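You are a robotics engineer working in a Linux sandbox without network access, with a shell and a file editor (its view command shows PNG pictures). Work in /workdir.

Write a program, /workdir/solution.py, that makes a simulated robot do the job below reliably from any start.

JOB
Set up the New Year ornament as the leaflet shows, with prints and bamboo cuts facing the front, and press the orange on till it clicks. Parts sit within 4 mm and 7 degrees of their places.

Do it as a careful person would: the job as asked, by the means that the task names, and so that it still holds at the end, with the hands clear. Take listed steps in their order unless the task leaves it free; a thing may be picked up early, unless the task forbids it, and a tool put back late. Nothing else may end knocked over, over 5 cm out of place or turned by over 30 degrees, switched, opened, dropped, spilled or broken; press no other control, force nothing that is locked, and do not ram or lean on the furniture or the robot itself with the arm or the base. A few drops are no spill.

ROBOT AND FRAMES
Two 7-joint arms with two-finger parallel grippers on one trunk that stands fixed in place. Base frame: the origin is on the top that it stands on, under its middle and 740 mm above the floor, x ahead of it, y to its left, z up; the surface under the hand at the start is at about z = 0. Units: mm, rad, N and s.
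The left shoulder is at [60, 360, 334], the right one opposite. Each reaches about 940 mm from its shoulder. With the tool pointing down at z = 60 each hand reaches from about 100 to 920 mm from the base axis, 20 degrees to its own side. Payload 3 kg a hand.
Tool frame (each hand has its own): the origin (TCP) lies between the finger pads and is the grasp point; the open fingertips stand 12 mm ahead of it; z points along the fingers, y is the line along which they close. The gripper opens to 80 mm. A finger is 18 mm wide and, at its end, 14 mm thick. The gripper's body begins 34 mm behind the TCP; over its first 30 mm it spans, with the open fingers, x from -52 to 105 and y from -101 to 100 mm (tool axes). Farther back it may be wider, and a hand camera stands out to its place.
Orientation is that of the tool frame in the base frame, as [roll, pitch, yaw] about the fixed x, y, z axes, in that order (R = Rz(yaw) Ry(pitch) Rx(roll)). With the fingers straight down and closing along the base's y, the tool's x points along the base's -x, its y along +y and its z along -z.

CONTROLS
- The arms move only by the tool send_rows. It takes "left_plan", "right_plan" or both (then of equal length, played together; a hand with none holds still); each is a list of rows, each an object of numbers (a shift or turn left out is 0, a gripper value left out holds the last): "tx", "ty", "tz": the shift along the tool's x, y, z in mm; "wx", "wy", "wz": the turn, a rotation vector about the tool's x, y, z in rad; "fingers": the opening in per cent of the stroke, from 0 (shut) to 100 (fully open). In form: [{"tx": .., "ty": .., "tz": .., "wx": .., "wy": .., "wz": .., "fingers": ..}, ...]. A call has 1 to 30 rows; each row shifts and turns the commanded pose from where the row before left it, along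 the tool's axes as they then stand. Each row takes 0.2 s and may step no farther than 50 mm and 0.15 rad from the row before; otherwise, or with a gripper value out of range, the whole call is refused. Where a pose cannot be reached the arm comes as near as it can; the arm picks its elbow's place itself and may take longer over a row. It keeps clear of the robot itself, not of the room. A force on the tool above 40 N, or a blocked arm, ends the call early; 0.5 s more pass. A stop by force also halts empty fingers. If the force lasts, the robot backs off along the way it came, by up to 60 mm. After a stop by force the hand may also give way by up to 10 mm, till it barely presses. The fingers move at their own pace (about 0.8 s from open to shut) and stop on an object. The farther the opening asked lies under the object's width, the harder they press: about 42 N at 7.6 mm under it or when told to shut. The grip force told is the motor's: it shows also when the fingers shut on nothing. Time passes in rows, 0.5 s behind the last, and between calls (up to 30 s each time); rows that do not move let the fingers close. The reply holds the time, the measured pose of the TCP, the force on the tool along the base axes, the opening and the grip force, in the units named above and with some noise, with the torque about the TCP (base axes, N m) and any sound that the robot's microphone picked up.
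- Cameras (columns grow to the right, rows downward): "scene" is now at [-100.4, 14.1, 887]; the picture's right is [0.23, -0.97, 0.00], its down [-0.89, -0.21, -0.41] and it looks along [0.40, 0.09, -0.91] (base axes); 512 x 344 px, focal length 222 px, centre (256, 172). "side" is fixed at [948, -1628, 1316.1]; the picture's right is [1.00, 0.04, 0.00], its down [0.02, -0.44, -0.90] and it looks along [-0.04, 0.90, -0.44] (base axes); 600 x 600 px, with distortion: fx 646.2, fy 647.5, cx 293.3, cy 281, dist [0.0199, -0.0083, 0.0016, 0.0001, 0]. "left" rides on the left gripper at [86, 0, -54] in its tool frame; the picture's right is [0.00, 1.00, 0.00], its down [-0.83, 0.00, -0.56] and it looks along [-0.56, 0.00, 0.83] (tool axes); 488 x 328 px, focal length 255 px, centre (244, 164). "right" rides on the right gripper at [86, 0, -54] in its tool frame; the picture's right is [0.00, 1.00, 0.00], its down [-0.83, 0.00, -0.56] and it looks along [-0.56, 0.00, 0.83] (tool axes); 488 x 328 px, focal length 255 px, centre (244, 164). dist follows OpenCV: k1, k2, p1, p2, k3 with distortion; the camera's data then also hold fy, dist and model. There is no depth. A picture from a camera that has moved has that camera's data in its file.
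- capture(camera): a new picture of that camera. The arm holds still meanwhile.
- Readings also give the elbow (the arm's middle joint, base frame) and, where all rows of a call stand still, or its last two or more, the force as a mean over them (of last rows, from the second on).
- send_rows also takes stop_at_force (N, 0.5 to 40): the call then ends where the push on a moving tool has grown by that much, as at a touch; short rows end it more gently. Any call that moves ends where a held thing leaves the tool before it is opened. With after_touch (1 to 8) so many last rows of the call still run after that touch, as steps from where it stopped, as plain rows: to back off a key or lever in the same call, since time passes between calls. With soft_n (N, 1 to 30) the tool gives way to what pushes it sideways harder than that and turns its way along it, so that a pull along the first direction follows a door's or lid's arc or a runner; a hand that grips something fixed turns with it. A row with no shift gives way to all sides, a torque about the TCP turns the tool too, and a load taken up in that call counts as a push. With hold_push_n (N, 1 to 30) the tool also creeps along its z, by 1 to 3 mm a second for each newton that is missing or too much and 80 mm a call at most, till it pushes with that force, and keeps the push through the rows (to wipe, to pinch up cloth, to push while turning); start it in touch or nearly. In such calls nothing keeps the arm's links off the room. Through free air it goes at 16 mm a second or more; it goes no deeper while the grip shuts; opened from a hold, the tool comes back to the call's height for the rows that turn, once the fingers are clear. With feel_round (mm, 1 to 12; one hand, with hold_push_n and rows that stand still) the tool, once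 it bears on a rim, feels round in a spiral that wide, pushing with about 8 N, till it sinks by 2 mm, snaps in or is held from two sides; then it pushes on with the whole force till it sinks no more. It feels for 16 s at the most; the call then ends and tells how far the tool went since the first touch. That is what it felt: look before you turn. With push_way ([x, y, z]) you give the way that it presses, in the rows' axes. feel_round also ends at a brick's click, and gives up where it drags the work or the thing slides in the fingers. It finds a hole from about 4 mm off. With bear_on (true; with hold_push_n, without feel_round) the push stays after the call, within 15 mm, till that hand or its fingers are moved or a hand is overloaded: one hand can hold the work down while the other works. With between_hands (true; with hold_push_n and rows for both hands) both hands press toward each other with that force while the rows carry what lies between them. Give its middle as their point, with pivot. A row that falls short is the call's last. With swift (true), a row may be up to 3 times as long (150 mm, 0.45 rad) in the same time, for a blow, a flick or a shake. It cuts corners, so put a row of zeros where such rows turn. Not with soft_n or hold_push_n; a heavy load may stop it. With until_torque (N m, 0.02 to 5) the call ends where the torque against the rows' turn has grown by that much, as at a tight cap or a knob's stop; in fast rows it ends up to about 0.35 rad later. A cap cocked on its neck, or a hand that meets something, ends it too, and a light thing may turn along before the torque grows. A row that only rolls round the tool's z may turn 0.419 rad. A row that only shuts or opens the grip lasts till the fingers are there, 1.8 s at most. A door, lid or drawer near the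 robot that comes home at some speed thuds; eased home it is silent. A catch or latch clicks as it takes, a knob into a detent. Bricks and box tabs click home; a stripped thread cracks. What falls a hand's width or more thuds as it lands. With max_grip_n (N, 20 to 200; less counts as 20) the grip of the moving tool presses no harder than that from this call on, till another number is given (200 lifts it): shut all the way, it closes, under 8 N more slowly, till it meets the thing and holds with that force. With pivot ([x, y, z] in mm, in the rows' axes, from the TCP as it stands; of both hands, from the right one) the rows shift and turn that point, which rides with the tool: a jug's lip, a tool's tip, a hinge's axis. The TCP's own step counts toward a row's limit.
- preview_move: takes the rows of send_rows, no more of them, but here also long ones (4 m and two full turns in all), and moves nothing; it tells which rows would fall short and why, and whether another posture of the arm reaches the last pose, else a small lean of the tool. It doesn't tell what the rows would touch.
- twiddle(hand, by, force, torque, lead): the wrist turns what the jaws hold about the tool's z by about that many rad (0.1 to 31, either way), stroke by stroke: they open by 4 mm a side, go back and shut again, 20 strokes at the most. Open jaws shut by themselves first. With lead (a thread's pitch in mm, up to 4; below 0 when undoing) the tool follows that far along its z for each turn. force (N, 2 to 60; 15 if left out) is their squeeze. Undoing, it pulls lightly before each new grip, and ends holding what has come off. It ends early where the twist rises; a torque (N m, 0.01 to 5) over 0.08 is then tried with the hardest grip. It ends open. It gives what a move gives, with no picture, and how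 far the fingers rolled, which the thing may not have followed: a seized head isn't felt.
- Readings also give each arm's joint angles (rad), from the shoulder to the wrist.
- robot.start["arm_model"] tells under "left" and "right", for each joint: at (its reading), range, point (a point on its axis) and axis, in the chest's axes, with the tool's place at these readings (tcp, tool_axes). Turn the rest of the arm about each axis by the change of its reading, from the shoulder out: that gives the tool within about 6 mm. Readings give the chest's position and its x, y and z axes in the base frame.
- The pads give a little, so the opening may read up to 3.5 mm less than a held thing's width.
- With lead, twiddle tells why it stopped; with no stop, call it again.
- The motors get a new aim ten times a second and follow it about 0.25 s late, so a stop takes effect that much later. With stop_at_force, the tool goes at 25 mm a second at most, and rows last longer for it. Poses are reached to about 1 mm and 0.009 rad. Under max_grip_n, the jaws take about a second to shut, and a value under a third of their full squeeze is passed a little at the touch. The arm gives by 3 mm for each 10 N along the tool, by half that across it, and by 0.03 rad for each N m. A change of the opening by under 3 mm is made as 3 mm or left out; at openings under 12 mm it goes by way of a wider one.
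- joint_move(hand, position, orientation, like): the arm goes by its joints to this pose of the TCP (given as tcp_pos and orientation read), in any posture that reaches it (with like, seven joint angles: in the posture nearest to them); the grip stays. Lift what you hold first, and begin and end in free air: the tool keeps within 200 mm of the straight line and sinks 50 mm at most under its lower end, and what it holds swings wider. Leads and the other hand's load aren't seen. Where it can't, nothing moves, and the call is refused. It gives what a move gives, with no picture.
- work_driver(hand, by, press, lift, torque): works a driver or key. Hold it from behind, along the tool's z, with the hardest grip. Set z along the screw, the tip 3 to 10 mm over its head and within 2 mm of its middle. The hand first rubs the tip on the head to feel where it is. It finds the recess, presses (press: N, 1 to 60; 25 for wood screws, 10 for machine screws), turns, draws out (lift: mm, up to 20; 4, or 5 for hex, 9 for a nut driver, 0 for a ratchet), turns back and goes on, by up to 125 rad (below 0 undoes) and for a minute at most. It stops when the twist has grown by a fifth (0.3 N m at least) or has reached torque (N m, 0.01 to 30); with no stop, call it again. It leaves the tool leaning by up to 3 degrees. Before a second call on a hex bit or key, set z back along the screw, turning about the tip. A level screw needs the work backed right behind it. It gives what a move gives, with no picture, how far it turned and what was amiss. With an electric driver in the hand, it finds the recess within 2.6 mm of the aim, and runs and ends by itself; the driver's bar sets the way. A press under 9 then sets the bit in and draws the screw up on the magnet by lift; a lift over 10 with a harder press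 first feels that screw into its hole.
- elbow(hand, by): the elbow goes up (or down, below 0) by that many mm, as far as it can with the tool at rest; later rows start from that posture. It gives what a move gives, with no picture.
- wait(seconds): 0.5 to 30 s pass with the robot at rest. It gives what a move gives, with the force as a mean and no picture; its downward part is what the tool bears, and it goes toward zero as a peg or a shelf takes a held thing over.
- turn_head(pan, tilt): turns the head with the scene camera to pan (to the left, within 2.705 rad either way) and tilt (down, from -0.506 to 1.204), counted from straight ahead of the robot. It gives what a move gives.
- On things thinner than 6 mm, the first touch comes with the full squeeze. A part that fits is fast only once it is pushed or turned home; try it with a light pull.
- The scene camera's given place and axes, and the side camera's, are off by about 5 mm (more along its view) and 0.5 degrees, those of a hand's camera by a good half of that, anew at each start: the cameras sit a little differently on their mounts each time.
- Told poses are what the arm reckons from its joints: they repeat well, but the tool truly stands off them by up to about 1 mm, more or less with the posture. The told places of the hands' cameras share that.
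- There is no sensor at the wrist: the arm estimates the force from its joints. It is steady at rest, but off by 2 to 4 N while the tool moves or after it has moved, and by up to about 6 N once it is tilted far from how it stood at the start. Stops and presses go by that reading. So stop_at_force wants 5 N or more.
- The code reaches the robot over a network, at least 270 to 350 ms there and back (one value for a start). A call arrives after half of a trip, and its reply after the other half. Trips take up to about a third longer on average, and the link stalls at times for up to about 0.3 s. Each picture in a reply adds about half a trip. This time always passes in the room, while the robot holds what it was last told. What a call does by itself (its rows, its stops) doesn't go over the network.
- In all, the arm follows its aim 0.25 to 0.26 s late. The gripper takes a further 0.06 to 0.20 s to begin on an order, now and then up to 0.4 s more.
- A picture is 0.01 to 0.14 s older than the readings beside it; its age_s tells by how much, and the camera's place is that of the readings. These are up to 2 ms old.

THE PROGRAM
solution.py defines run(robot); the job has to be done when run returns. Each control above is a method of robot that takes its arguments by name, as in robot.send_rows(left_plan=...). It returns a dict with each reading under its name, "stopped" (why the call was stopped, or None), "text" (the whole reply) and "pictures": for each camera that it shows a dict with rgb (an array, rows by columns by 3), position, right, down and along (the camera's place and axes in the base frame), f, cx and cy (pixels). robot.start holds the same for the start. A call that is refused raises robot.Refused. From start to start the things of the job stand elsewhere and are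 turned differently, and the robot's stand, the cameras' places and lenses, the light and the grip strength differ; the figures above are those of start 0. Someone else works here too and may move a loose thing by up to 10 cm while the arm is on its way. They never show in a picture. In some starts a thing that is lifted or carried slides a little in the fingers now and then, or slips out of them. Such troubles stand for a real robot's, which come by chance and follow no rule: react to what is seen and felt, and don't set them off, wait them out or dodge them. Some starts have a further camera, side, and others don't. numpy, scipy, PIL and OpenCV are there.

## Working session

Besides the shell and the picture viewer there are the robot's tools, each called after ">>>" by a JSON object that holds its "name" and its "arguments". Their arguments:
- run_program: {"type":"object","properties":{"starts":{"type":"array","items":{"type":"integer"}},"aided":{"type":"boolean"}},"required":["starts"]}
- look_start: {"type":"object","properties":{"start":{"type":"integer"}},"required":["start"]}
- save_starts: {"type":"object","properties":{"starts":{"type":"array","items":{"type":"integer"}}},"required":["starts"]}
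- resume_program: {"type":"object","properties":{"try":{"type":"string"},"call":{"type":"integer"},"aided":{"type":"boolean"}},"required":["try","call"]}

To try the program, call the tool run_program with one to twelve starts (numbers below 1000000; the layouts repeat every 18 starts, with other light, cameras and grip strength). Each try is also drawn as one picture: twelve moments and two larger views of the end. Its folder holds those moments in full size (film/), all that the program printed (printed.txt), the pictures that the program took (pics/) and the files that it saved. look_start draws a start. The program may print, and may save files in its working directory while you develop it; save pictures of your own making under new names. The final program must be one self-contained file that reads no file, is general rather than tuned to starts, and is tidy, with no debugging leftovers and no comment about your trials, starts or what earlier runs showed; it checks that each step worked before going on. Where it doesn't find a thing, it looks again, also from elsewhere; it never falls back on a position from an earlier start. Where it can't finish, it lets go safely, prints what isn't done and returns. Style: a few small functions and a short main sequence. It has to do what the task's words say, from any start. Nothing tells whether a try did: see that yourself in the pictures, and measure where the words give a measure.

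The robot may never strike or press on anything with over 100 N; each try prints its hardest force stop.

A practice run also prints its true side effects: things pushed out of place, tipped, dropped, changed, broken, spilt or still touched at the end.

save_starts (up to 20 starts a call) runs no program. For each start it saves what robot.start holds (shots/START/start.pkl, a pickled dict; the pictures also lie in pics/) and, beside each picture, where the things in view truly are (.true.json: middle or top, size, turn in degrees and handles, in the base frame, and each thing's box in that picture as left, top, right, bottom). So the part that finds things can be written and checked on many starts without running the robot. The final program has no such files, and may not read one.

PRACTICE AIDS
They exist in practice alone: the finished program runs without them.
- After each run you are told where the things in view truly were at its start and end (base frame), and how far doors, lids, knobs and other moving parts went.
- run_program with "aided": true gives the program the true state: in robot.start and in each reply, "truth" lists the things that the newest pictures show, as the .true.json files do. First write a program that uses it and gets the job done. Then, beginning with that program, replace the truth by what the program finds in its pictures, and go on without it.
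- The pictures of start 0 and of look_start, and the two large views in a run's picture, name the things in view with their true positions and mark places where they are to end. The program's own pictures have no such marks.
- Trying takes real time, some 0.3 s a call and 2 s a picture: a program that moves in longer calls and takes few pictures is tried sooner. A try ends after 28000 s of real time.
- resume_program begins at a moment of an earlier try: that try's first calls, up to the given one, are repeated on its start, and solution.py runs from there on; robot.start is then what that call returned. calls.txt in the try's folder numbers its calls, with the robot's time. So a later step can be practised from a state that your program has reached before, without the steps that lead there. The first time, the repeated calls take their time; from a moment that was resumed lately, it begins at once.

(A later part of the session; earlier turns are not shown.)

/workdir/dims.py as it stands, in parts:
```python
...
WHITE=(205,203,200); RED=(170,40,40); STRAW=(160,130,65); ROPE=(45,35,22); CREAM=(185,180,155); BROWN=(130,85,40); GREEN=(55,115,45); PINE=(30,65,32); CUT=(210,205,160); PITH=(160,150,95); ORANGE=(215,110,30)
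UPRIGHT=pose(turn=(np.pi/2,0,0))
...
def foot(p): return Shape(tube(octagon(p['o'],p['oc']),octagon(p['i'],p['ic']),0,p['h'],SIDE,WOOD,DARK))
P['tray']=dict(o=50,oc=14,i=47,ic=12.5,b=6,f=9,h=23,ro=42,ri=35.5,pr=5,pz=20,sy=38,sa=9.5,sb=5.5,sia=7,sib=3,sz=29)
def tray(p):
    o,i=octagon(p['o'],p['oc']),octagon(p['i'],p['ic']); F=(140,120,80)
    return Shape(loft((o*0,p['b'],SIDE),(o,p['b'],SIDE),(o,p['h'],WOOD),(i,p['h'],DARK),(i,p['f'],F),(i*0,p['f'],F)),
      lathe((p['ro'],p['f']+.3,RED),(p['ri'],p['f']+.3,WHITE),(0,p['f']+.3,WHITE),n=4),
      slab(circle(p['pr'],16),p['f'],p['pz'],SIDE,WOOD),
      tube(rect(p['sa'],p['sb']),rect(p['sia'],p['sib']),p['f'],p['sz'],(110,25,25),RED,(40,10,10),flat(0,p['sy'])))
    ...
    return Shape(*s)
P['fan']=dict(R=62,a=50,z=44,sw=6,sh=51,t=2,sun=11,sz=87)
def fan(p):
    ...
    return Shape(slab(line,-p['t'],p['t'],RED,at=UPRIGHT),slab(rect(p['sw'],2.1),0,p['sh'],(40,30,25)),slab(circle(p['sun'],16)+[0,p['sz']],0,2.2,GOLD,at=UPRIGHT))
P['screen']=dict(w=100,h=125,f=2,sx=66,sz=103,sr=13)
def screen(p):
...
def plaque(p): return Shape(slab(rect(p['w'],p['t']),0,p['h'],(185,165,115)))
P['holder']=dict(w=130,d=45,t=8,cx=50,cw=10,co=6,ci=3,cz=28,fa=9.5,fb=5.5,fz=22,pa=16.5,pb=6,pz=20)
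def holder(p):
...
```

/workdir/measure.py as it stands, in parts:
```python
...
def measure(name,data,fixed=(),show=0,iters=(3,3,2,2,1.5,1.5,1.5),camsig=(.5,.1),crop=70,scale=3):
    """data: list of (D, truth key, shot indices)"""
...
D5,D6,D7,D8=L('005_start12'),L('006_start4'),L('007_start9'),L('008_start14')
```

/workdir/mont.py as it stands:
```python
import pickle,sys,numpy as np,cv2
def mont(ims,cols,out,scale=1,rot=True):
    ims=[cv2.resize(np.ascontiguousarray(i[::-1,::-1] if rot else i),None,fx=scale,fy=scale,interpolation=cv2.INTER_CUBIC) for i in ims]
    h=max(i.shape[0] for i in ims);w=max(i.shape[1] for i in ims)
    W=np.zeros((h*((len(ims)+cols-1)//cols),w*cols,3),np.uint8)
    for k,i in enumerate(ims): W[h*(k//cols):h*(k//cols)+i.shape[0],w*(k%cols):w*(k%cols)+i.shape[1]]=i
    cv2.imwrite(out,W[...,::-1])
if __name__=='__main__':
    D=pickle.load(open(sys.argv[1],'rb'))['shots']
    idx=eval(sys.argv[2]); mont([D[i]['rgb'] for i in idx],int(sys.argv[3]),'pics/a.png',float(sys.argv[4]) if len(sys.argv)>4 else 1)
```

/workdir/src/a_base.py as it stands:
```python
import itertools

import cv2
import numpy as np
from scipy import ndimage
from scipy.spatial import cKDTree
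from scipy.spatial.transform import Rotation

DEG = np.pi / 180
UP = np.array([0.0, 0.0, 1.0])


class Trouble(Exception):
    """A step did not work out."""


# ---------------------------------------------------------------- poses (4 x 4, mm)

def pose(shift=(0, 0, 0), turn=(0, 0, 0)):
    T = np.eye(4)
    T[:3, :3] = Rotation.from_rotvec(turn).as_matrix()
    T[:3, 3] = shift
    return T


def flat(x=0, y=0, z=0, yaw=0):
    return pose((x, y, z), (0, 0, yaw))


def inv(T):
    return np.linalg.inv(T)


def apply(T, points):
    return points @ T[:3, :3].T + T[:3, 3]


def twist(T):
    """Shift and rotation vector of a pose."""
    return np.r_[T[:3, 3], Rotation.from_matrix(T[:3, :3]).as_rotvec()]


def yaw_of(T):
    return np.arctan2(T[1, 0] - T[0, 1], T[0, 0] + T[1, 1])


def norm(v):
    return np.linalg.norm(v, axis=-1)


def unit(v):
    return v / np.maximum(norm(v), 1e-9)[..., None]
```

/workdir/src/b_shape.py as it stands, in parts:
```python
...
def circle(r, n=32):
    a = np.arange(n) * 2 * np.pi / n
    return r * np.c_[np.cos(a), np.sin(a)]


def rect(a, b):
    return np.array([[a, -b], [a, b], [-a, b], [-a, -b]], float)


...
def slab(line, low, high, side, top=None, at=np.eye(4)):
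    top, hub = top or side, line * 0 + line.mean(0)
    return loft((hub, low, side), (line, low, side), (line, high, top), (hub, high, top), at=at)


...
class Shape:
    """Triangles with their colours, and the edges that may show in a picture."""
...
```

View /workdir/pics/a.png

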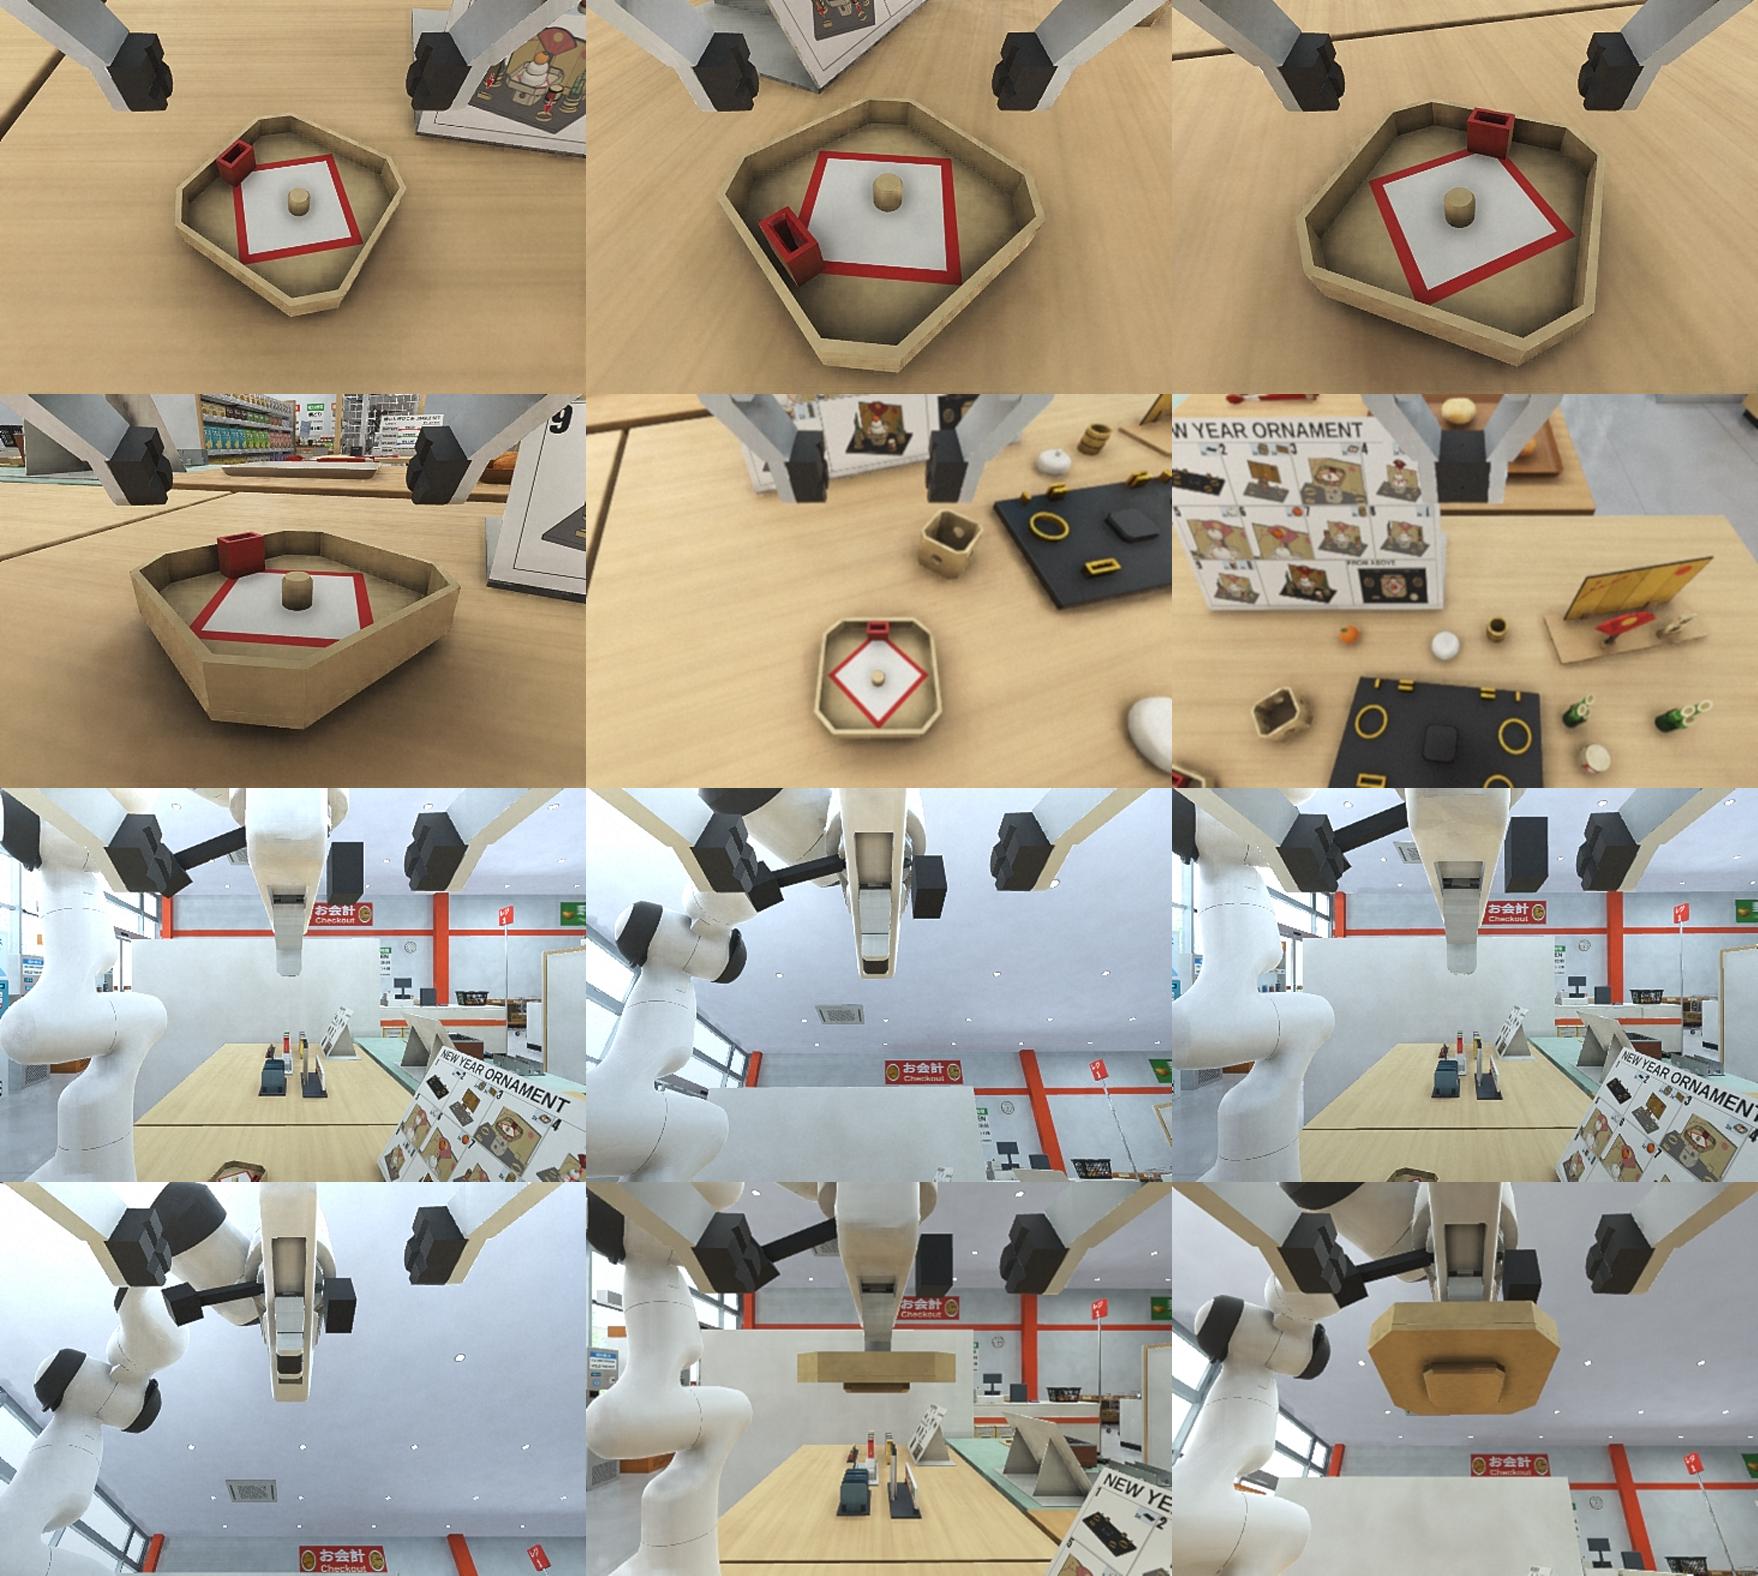

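View /workdir/pics/b.png

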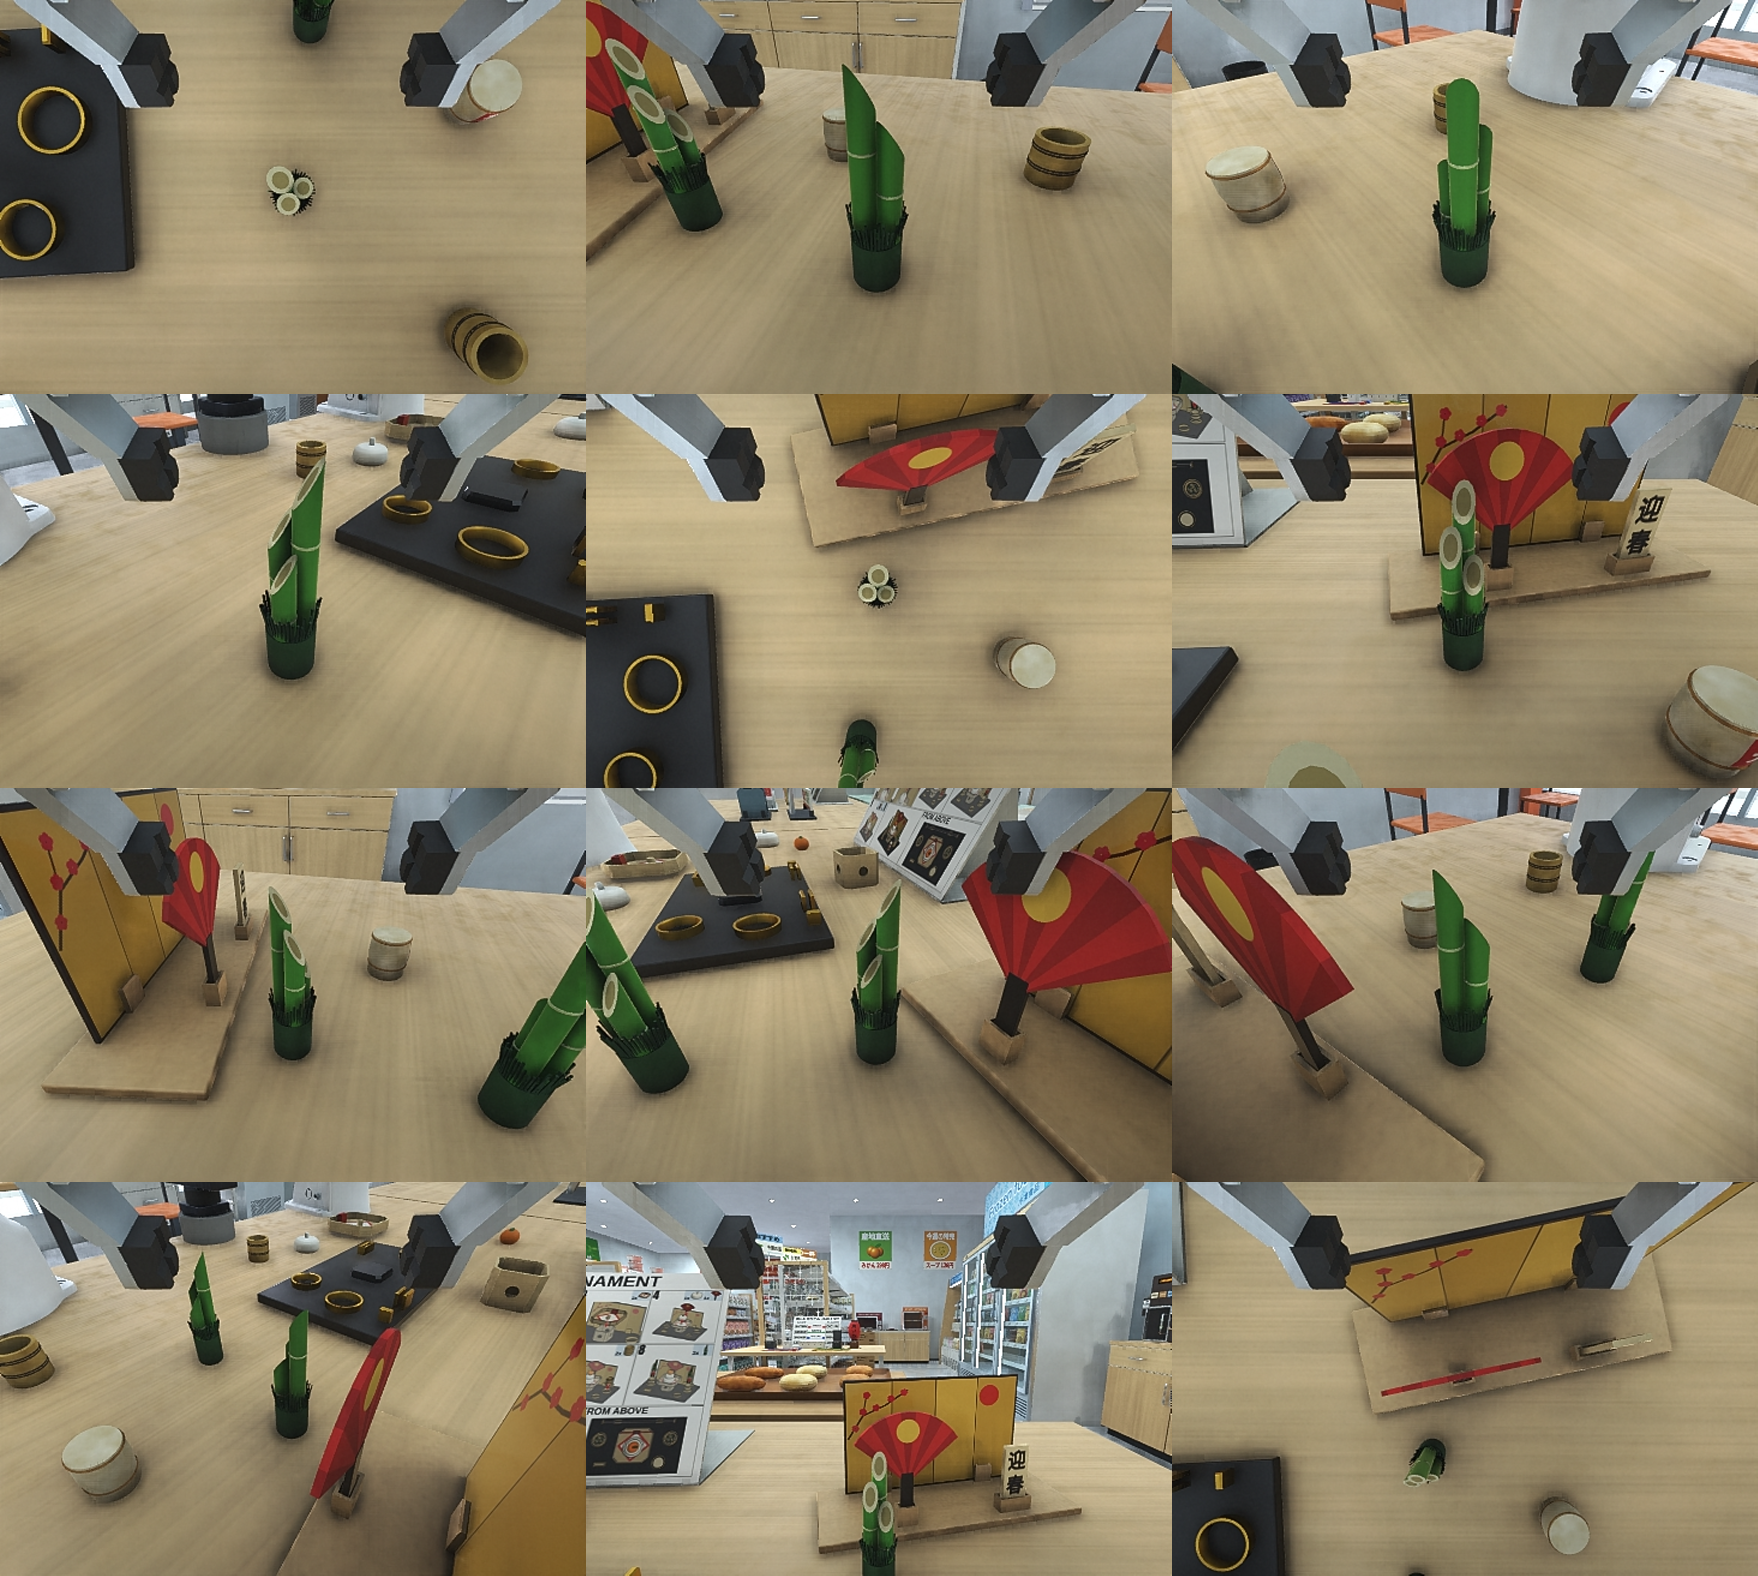

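```bash
cd /workdir && python - <<'E'
import re
s=open('dims.py').read()
s=s.replace("P['tray']=dict(o=50,oc=14,i=47,ic=12.5,b=6,f=9,h=23,ro=42,ri=35.5,pr=5,pz=20,sy=38,sa=9.5,sb=5.5,sia=7,sib=3,sz=29)","P['tray']=dict(o=50,oc=14,i=47,ic=12.5,b=5,f=9,h=23,ro=42,ri=35.5,pr=5,pz=21,sy=38,sa=9.5,sb=5.5,sia=7,sib=3,sz=29,py=-4,dy=-4)")
s=s.replace("(0,p['f']+.3,WHITE),n=4)","(0,p['f']+.3,WHITE),n=4,at=flat(0,p['dy']))").replace("slab(circle(p['pr'],16),p['f'],p['pz'],SIDE,WOOD)","slab(circle(p['pr'],16),p['f'],p['pz'],SIDE,WOOD,flat(0,p['py']))")
open('dims.py','w').write(s)
E
cat > m2.py <<'E'
from measure import *
o=measure('tray',[(D5,'offering tray',[11,12,13,10])],show=4,crop=130,scale=2,iters=(8,6,5,4,3,3,2,2,1.5,1.5,1.5))
mont(o,2,'pics/a.png',1.5,False)
E
python m2.py
```

```text
tray mad 0.12 o=48.99(0.2) oc=15.73(0.1) i=45.95(0.1) ic=13.91(0.1) b=5.54(0.5) f=12.92(0.4) h=26.68(0.4) ro=44.02(0.1) ri=37.10(0.1) pr=5.86(0.1) pz=23.27(0.4) sy=37.15(0.1) sa=9.30(0.1) sb=5.38(0.1) sia=7.17(0.1) sib=3.39(0.1) sz=30.66(0.3) py=-4.90(0.1) dy=-0.15(0.0) [-0.3   0.04  0.01]
```

View /workdir/pics/a.png

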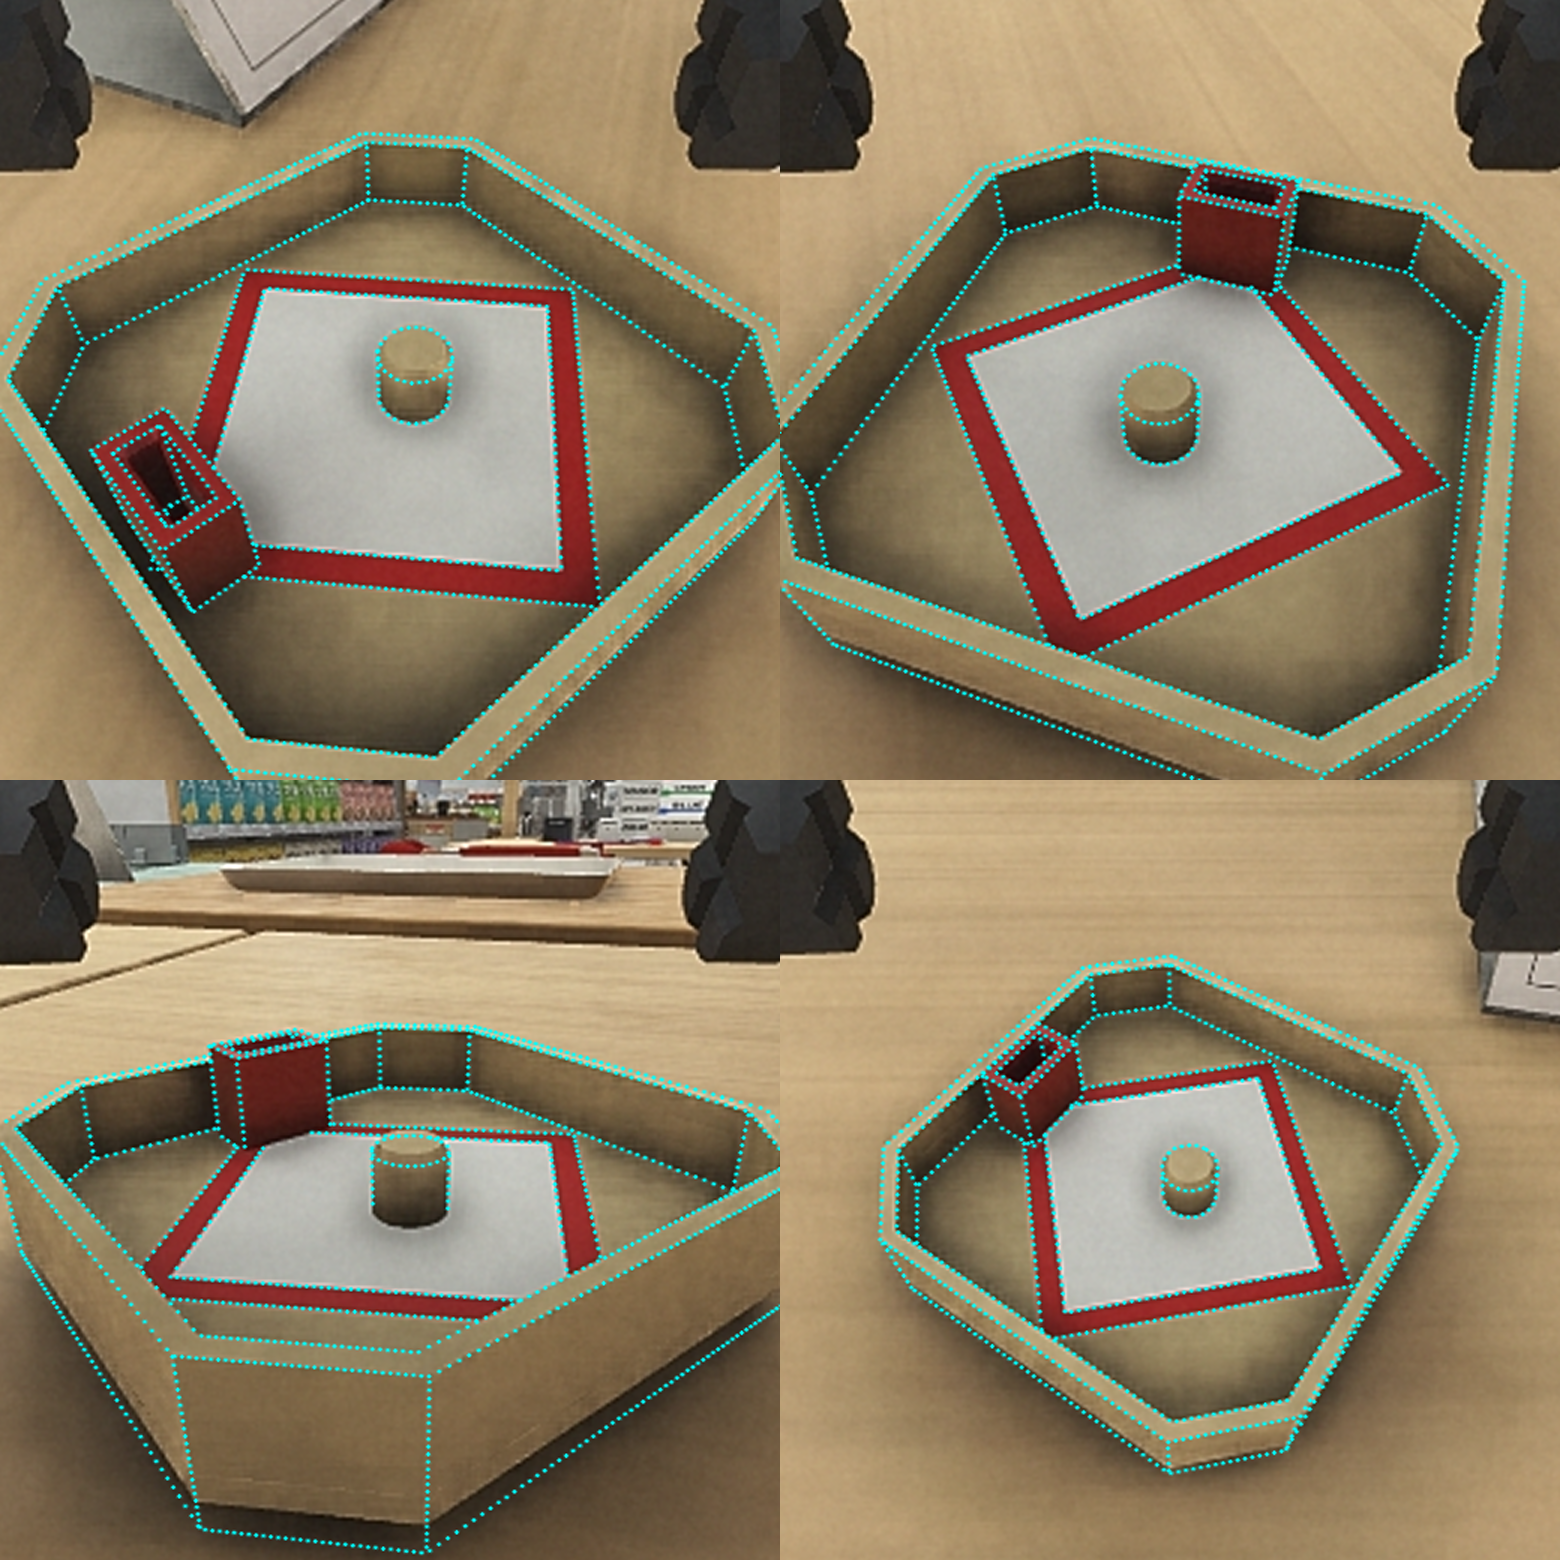

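```bash
cd /workdir && sed -i "s/P\['tray'\]=dict(.*/P['tray']=dict(o=50,oc=16,i=47,ic=14.2,b=7,f=11,h=25,ro=45,ri=38,pr=6,pz=21.5,sy=38,sa=9.5,sb=5.5,sia=7.3,sib=3.5,sz=29,py=-5,dy=0)/" dims.py
cat > m2.py <<'E'
from measure import *
o=measure('tray',[(D5,'offering tray',[11,12,13,10])],fixed=('o','sz'),camsig=(1,.2),show=0,crop=130,scale=2,iters=(3,3,2,2,1.5,1.5,1.5))
o=measure('bamboo',[(D6,'bamboo bundle0',[27,28,29,30,37]),(D6,'bamboo bundle1',[32,33,34,31,35,36])],show=11,crop=100,scale=2,iters=(8,6,5,4,3,3,2,2,1.5,1.5,1.5))
mont(o,4,'pics/a.png',1,False)
E
python m2.py
```

```text
tray mad 0.1 oc=16.03(0.0) i=46.90(0.0) ic=14.18(0.0) b=4.44(0.3) f=10.95(0.1) h=24.97(0.1) ro=44.93(0.0) ri=37.87(0.0) pr=5.97(0.1) pz=21.47(0.2) sy=37.95(0.1) sa=9.51(0.1) sb=5.49(0.1) sia=7.35(0.1) sib=3.45(0.1) py=-4.97(0.1) dy=-0.13(0.0) [0.42 0.59 0.01]
bamboo mad 0.16 r=11.70(0.0) h=26.89(0.1) nr=13.00(2.0) nh=41.00(2.0) pr=5.24(0.0) x0=-0.06(0.1) y0=5.82(0.1) z0=91.28(0.1) x1=-5.35(0.1) y1=-3.07(0.1) z1=73.31(0.1) x2=5.29(0.1) y2=-3.17(0.1) z2=59.15(0.2) sl=1.61(0.0) pi=3.34(0.0) [-0.08 -0.04 -0.01  0.46 -0.48 -0.  ]
```

View /workdir/pics/a.png

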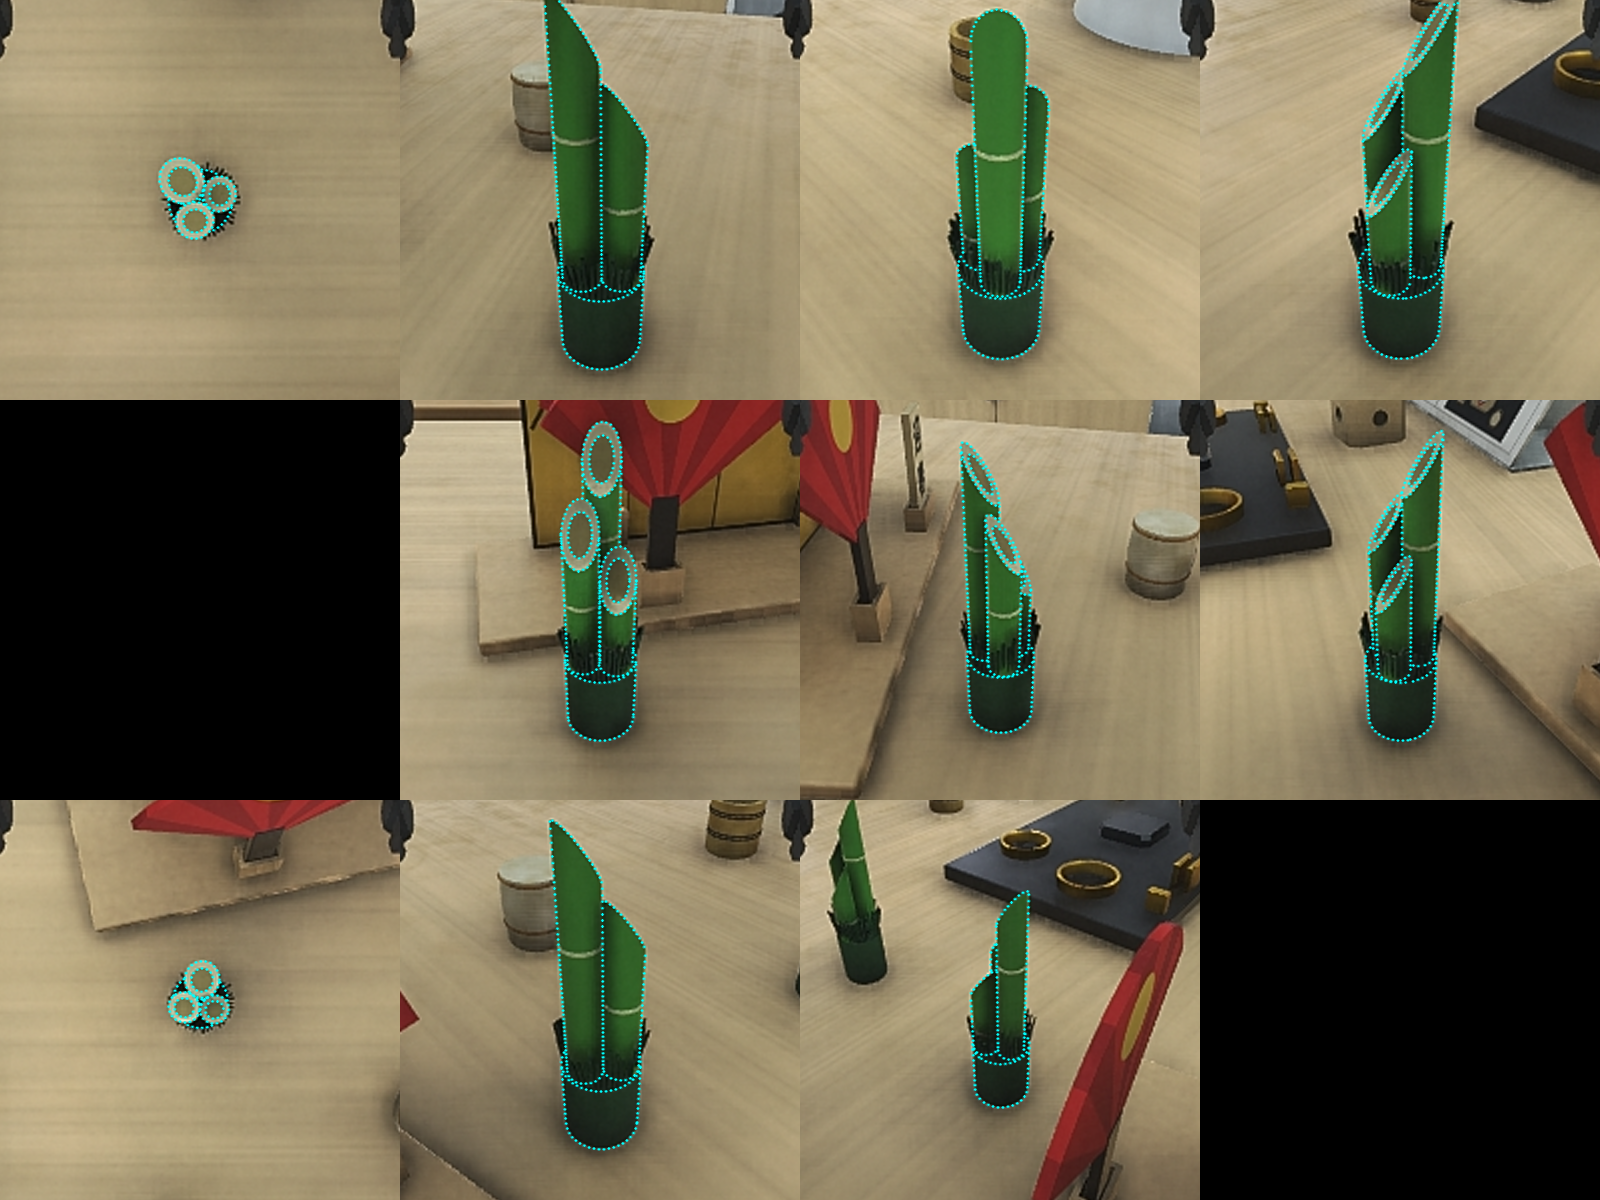

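```bash
cd /workdir && sed -i "s/P\['bamboo'\]=dict(.*/P['bamboo']=dict(r=11.5,h=27,pr=5.2,x0=0,y0=6,z0=91.5,x1=-5.3,y1=-3,z1=73.5,x2=5.3,y2=-3,z2=59.5,sl=1.6,pi=3.3)/; s/ic=14.2,b=7,/ic=14.2,b=8,/" dims.py
cat > m2.py <<'E'
from measure import *
it=(6,5,4,3,3,2,2,1.5,1.5,1.5)
o=measure('fan',[(D6,'red fan',[32,34,37,39,40,41,42,43,33]),(D5,'red fan',[46,47,48,49,50])],show=4,crop=100,scale=2,iters=it)
o+=measure('plaque',[(D6,'greeting plaque',[44,45,46,32,37]),(D5,'greeting plaque',[51,52,53,54,55])],show=4,crop=66,scale=3,iters=it)
o+=measure('screen',[(D6,'gold screen',[37,38,39,40,44]),(D5,'gold screen',[41,42,43,44,45])],show=2,crop=200,scale=1,iters=it)
o+=measure('holder',[(D6,'ornament holder',[37,38,39,40,41,44,45,46,32,33]),(D5,'ornament holder',[41,42,43,44,45,46,47,51,52])],show=6,crop=200,scale=1,iters=it)
mont(o,4,'pics/a.png',1.1,False)
E
python m2.py
```

```text
fan mad 0.26 R=65.28(0.2) a=50.12(0.1) z=39.98(0.3) sw=5.66(0.1) sh=50.08(0.3) t=1.52(0.0) sun=10.75(0.1) sz=89.15(0.2) [-0.4  -0.16  0.01 -0.48  0.45  0.  ]
plaque mad 0.23 w=12.63(0.1) h=65.64(0.3) t=2.34(0.0) [ 0.11 -0.29 -0.   -0.68  0.22  0.  ]
screen mad 0.2 w=99.62(0.1) h=123.96(0.1) f=2.20(0.0) sx=64.09(0.1) sz=101.61(0.1) sr=12.25(0.1) [-0.29 -0.1   0.   -0.73  0.81 -0.  ]
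holder mad 0.26 w=129.42(0.1) d=44.71(0.0) t=6.70(0.1) cx=52.42(0.3) cw=8.31(0.3) co=1.84(0.2) ci=5.77(0.1) cz=26.03(0.4) fa=9.64(0.1) fb=5.14(0.1) fz=25.07(0.1) pa=16.68(0.1) pb=3.25(0.1) pz=21.68(0.2) [ 0.21 -1.06  0.   -0.98  0.61 -0.  ]
```

View /workdir/pics/a.png

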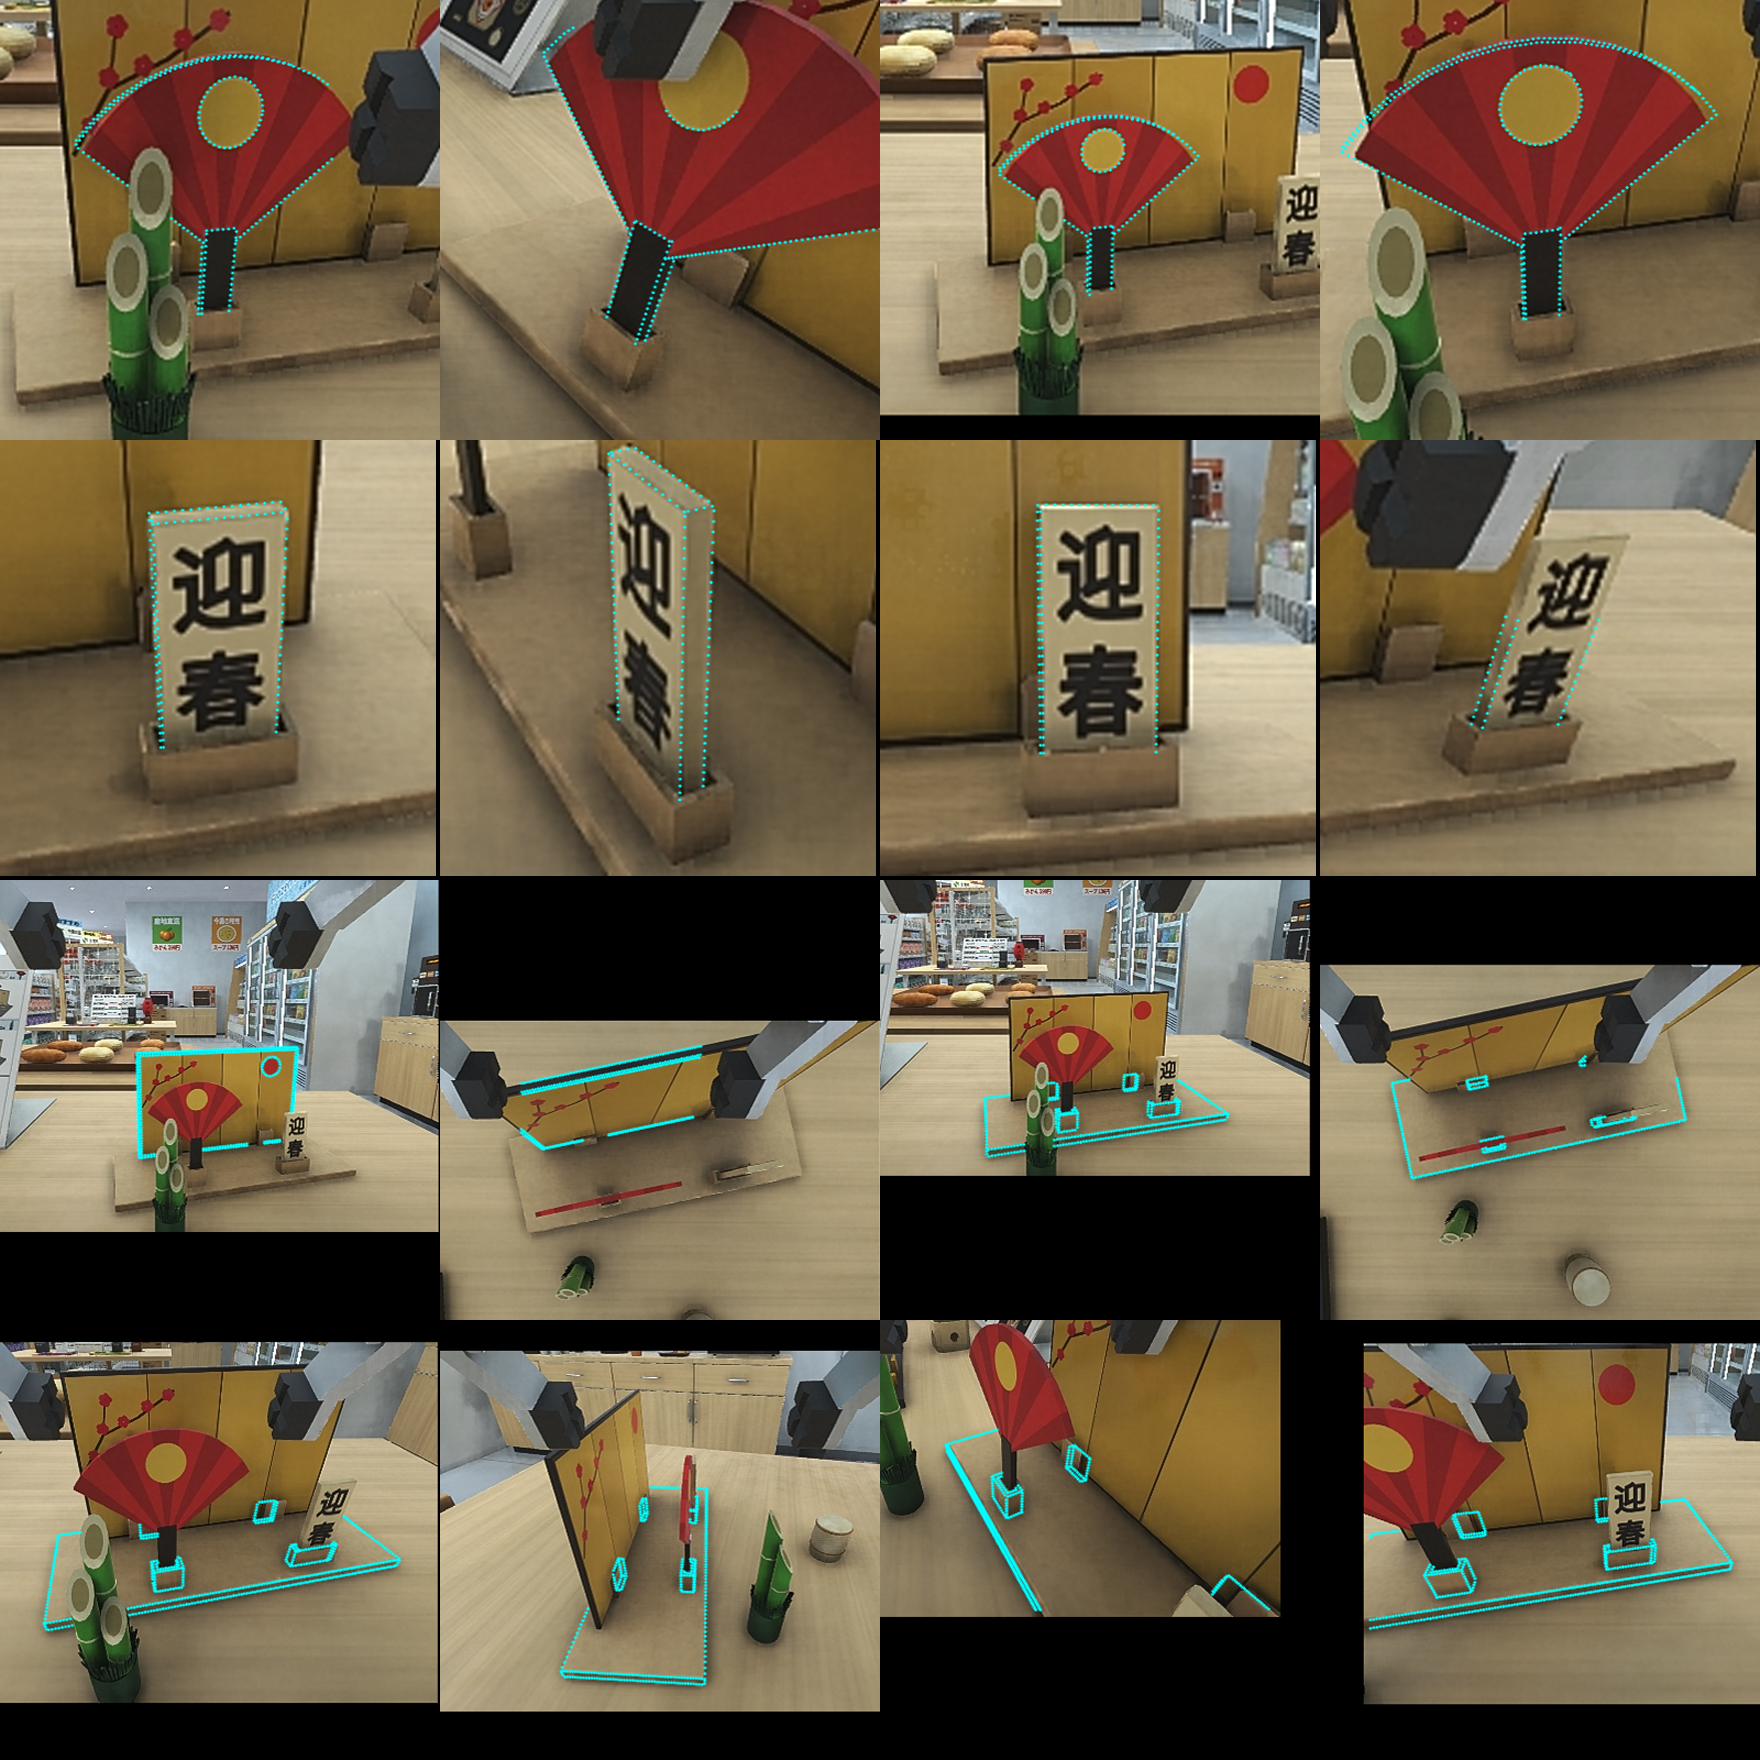

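```bash
cd /workdir && python - <<'E'
s=open('dims.py').read()
a=s.index("P['fan']"); b=s.index("P['screen']")
s=s[:a]+'''P['fan']=dict(xc=47.5,zc=80,h=106,z=40,sw=6,sh=50,t=1.5,sun=11,sz=89,m=0)
def fan(p):
    sag=p['h']-p['zc']; R=(p['xc']**2+sag**2)/2/sag
    a=np.linspace(1,-1,13)*np.arcsin(p['xc']/R); line=np.r_[[[0,p['z']]],np.c_[np.sin(a),np.cos(a)]*(R+p['m']*np.sin(np.linspace(0,2*np.pi,13))[:,None]**2)+[0,p['h']-R]]
    return Shape(slab(line,-p['t'],p['t'],RED,at=UPRIGHT),slab(rect(p['sw'],2.0),0,p['sh'],(40,30,25)),slab(circle(p['sun'],16)+[0,p['sz']],0,1.7,GOLD,at=UPRIGHT))
'''+s[b:]
s=s.replace("t=8,cx=50,cw=10,co=6,ci=3,cz=28,fa=9.5,fb=5.5,fz=22","t=8,cx=60,cw=10,co=6.5,ci=3,cz=28,fa=9.5,fb=5.5,fz=26").replace("sx=66,sz=103,sr=13","sx=64.3,sz=102.5,sr=12.4")
open('dims.py','w').write(s)
E
cat > m2.py <<'E'
from measure import *
it=(4,3,3,2,2,1.5,1.5,1.5)
o=measure('fan',[(D6,'red fan',[32,34,37,39,40,41,42,43,33]),(D5,'red fan',[46,47,48,49,50])],fixed=('h',),show=4,crop=100,scale=2,iters=it)
o+=measure('holder',[(D6,'ornament holder',[37,38,39,40,41,44,45,46,32,33]),(D5,'ornament holder',[41,42,43,44,45,46,47,51,52])],fixed=('w','d','t'),show=0,crop=200,scale=1,iters=it)
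ims=[D8['shots'][i]['rgb'][::-1,::-1][90:290,144:344] for i in(18,19,20,23,24,25)]+[D7['shots'][i]['rgb'][::-1,::-1][90:290,144:344] for i in(20,21,23,27,29,33)]
o+=[cv2.resize(np.ascontiguousarray(i),None,fx=2,fy=2,interpolation=cv2.INTER_CUBIC) for i in ims]
mont(o,4,'pics/a.png',1,False)
st=pickle.load(open('shots/0/start.pkl','rb'))
np.set_printoptions(precision=4,suppress=True,linewidth=150)
for k,v in st['arm_model']['left'].items(): print(k,np.array(v))
print(st.keys())
E
python m2.py
```

```text
fan mad 0.1 xc=47.36(0.1) zc=79.75(0.1) z=39.99(0.2) sw=5.69(0.1) sh=50.17(0.2) t=1.51(0.0) sun=10.76(0.1) sz=88.98(0.1) m=-0.03(0.1) [-0.35 -0.43  0.   -0.65  0.45 -0.  ]
holder mad 0.37 cx=59.97(0.1) cw=10.02(0.1) co=6.72(0.1) ci=5.29(0.1) cz=27.62(0.2) fa=9.66(0.1) fb=5.29(0.1) fz=25.87(0.1) pa=16.45(0.1) pb=6.02(0.1) pz=21.71(0.1) [ 0.37 -0.41  0.   -1.09  0.86 -0.  ]
at [ 0.1211  0.0827  0.0766  1.9394 -0.0068  1.1203  0.1998]
range [[-2.8623  2.8623]
 [-1.7279  1.7279]
 [-2.8623  2.8623]
 [ 0.1047  3.0369]
 [-2.8623  2.8623]
 [-0.576   3.1241]
 [-3.6477  2.0769]]
point [[ 60.  360.    0. ]
 [ 60.  360.    0. ]
 [ 85.9 356.8 315. ]
 [166.5 340.7 308.2]
 [540.5 265.2 215. ]
 [540.5 265.2 215. ]
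 [626.7 247.7 108. ]]
axis [[ 0.      0.     -1.    ]
 [ 0.1209  0.9927  0.    ]
 [-0.082   0.01   -0.9966]
 [ 0.1963  0.9805 -0.0063]
 [-0.8819  0.1794  0.4359]
 [ 0.1992  0.98   -0.0001]
 [ 0.0006  0.      1.    ]]
slides [False False False False False False False]
tcp [626.7 247.6   8. ]
tool_axes [[-1.      0.0008  0.0006]
 [ 0.0008  1.      0.    ]
 [-0.0006  0.     -1.    ]]
dict_keys(['stopped', 'text', 'clock', 'left_tcp_pos', 'left_orientation', 'left_wrist_force', 'left_torque', 'left_gripper_width', 'left_finger_force', 'left_joint angles', 'left_elbow', 'right_tcp_pos', 'right_orientation', 'right_wrist_force', 'right_torque', 'right_gripper_width', 'right_finger_force', 'right_joint angles', 'right_elbow', 'chest position', 'chest axes', 'head pan, tilt', 'pictures', 'arm_model'])
```

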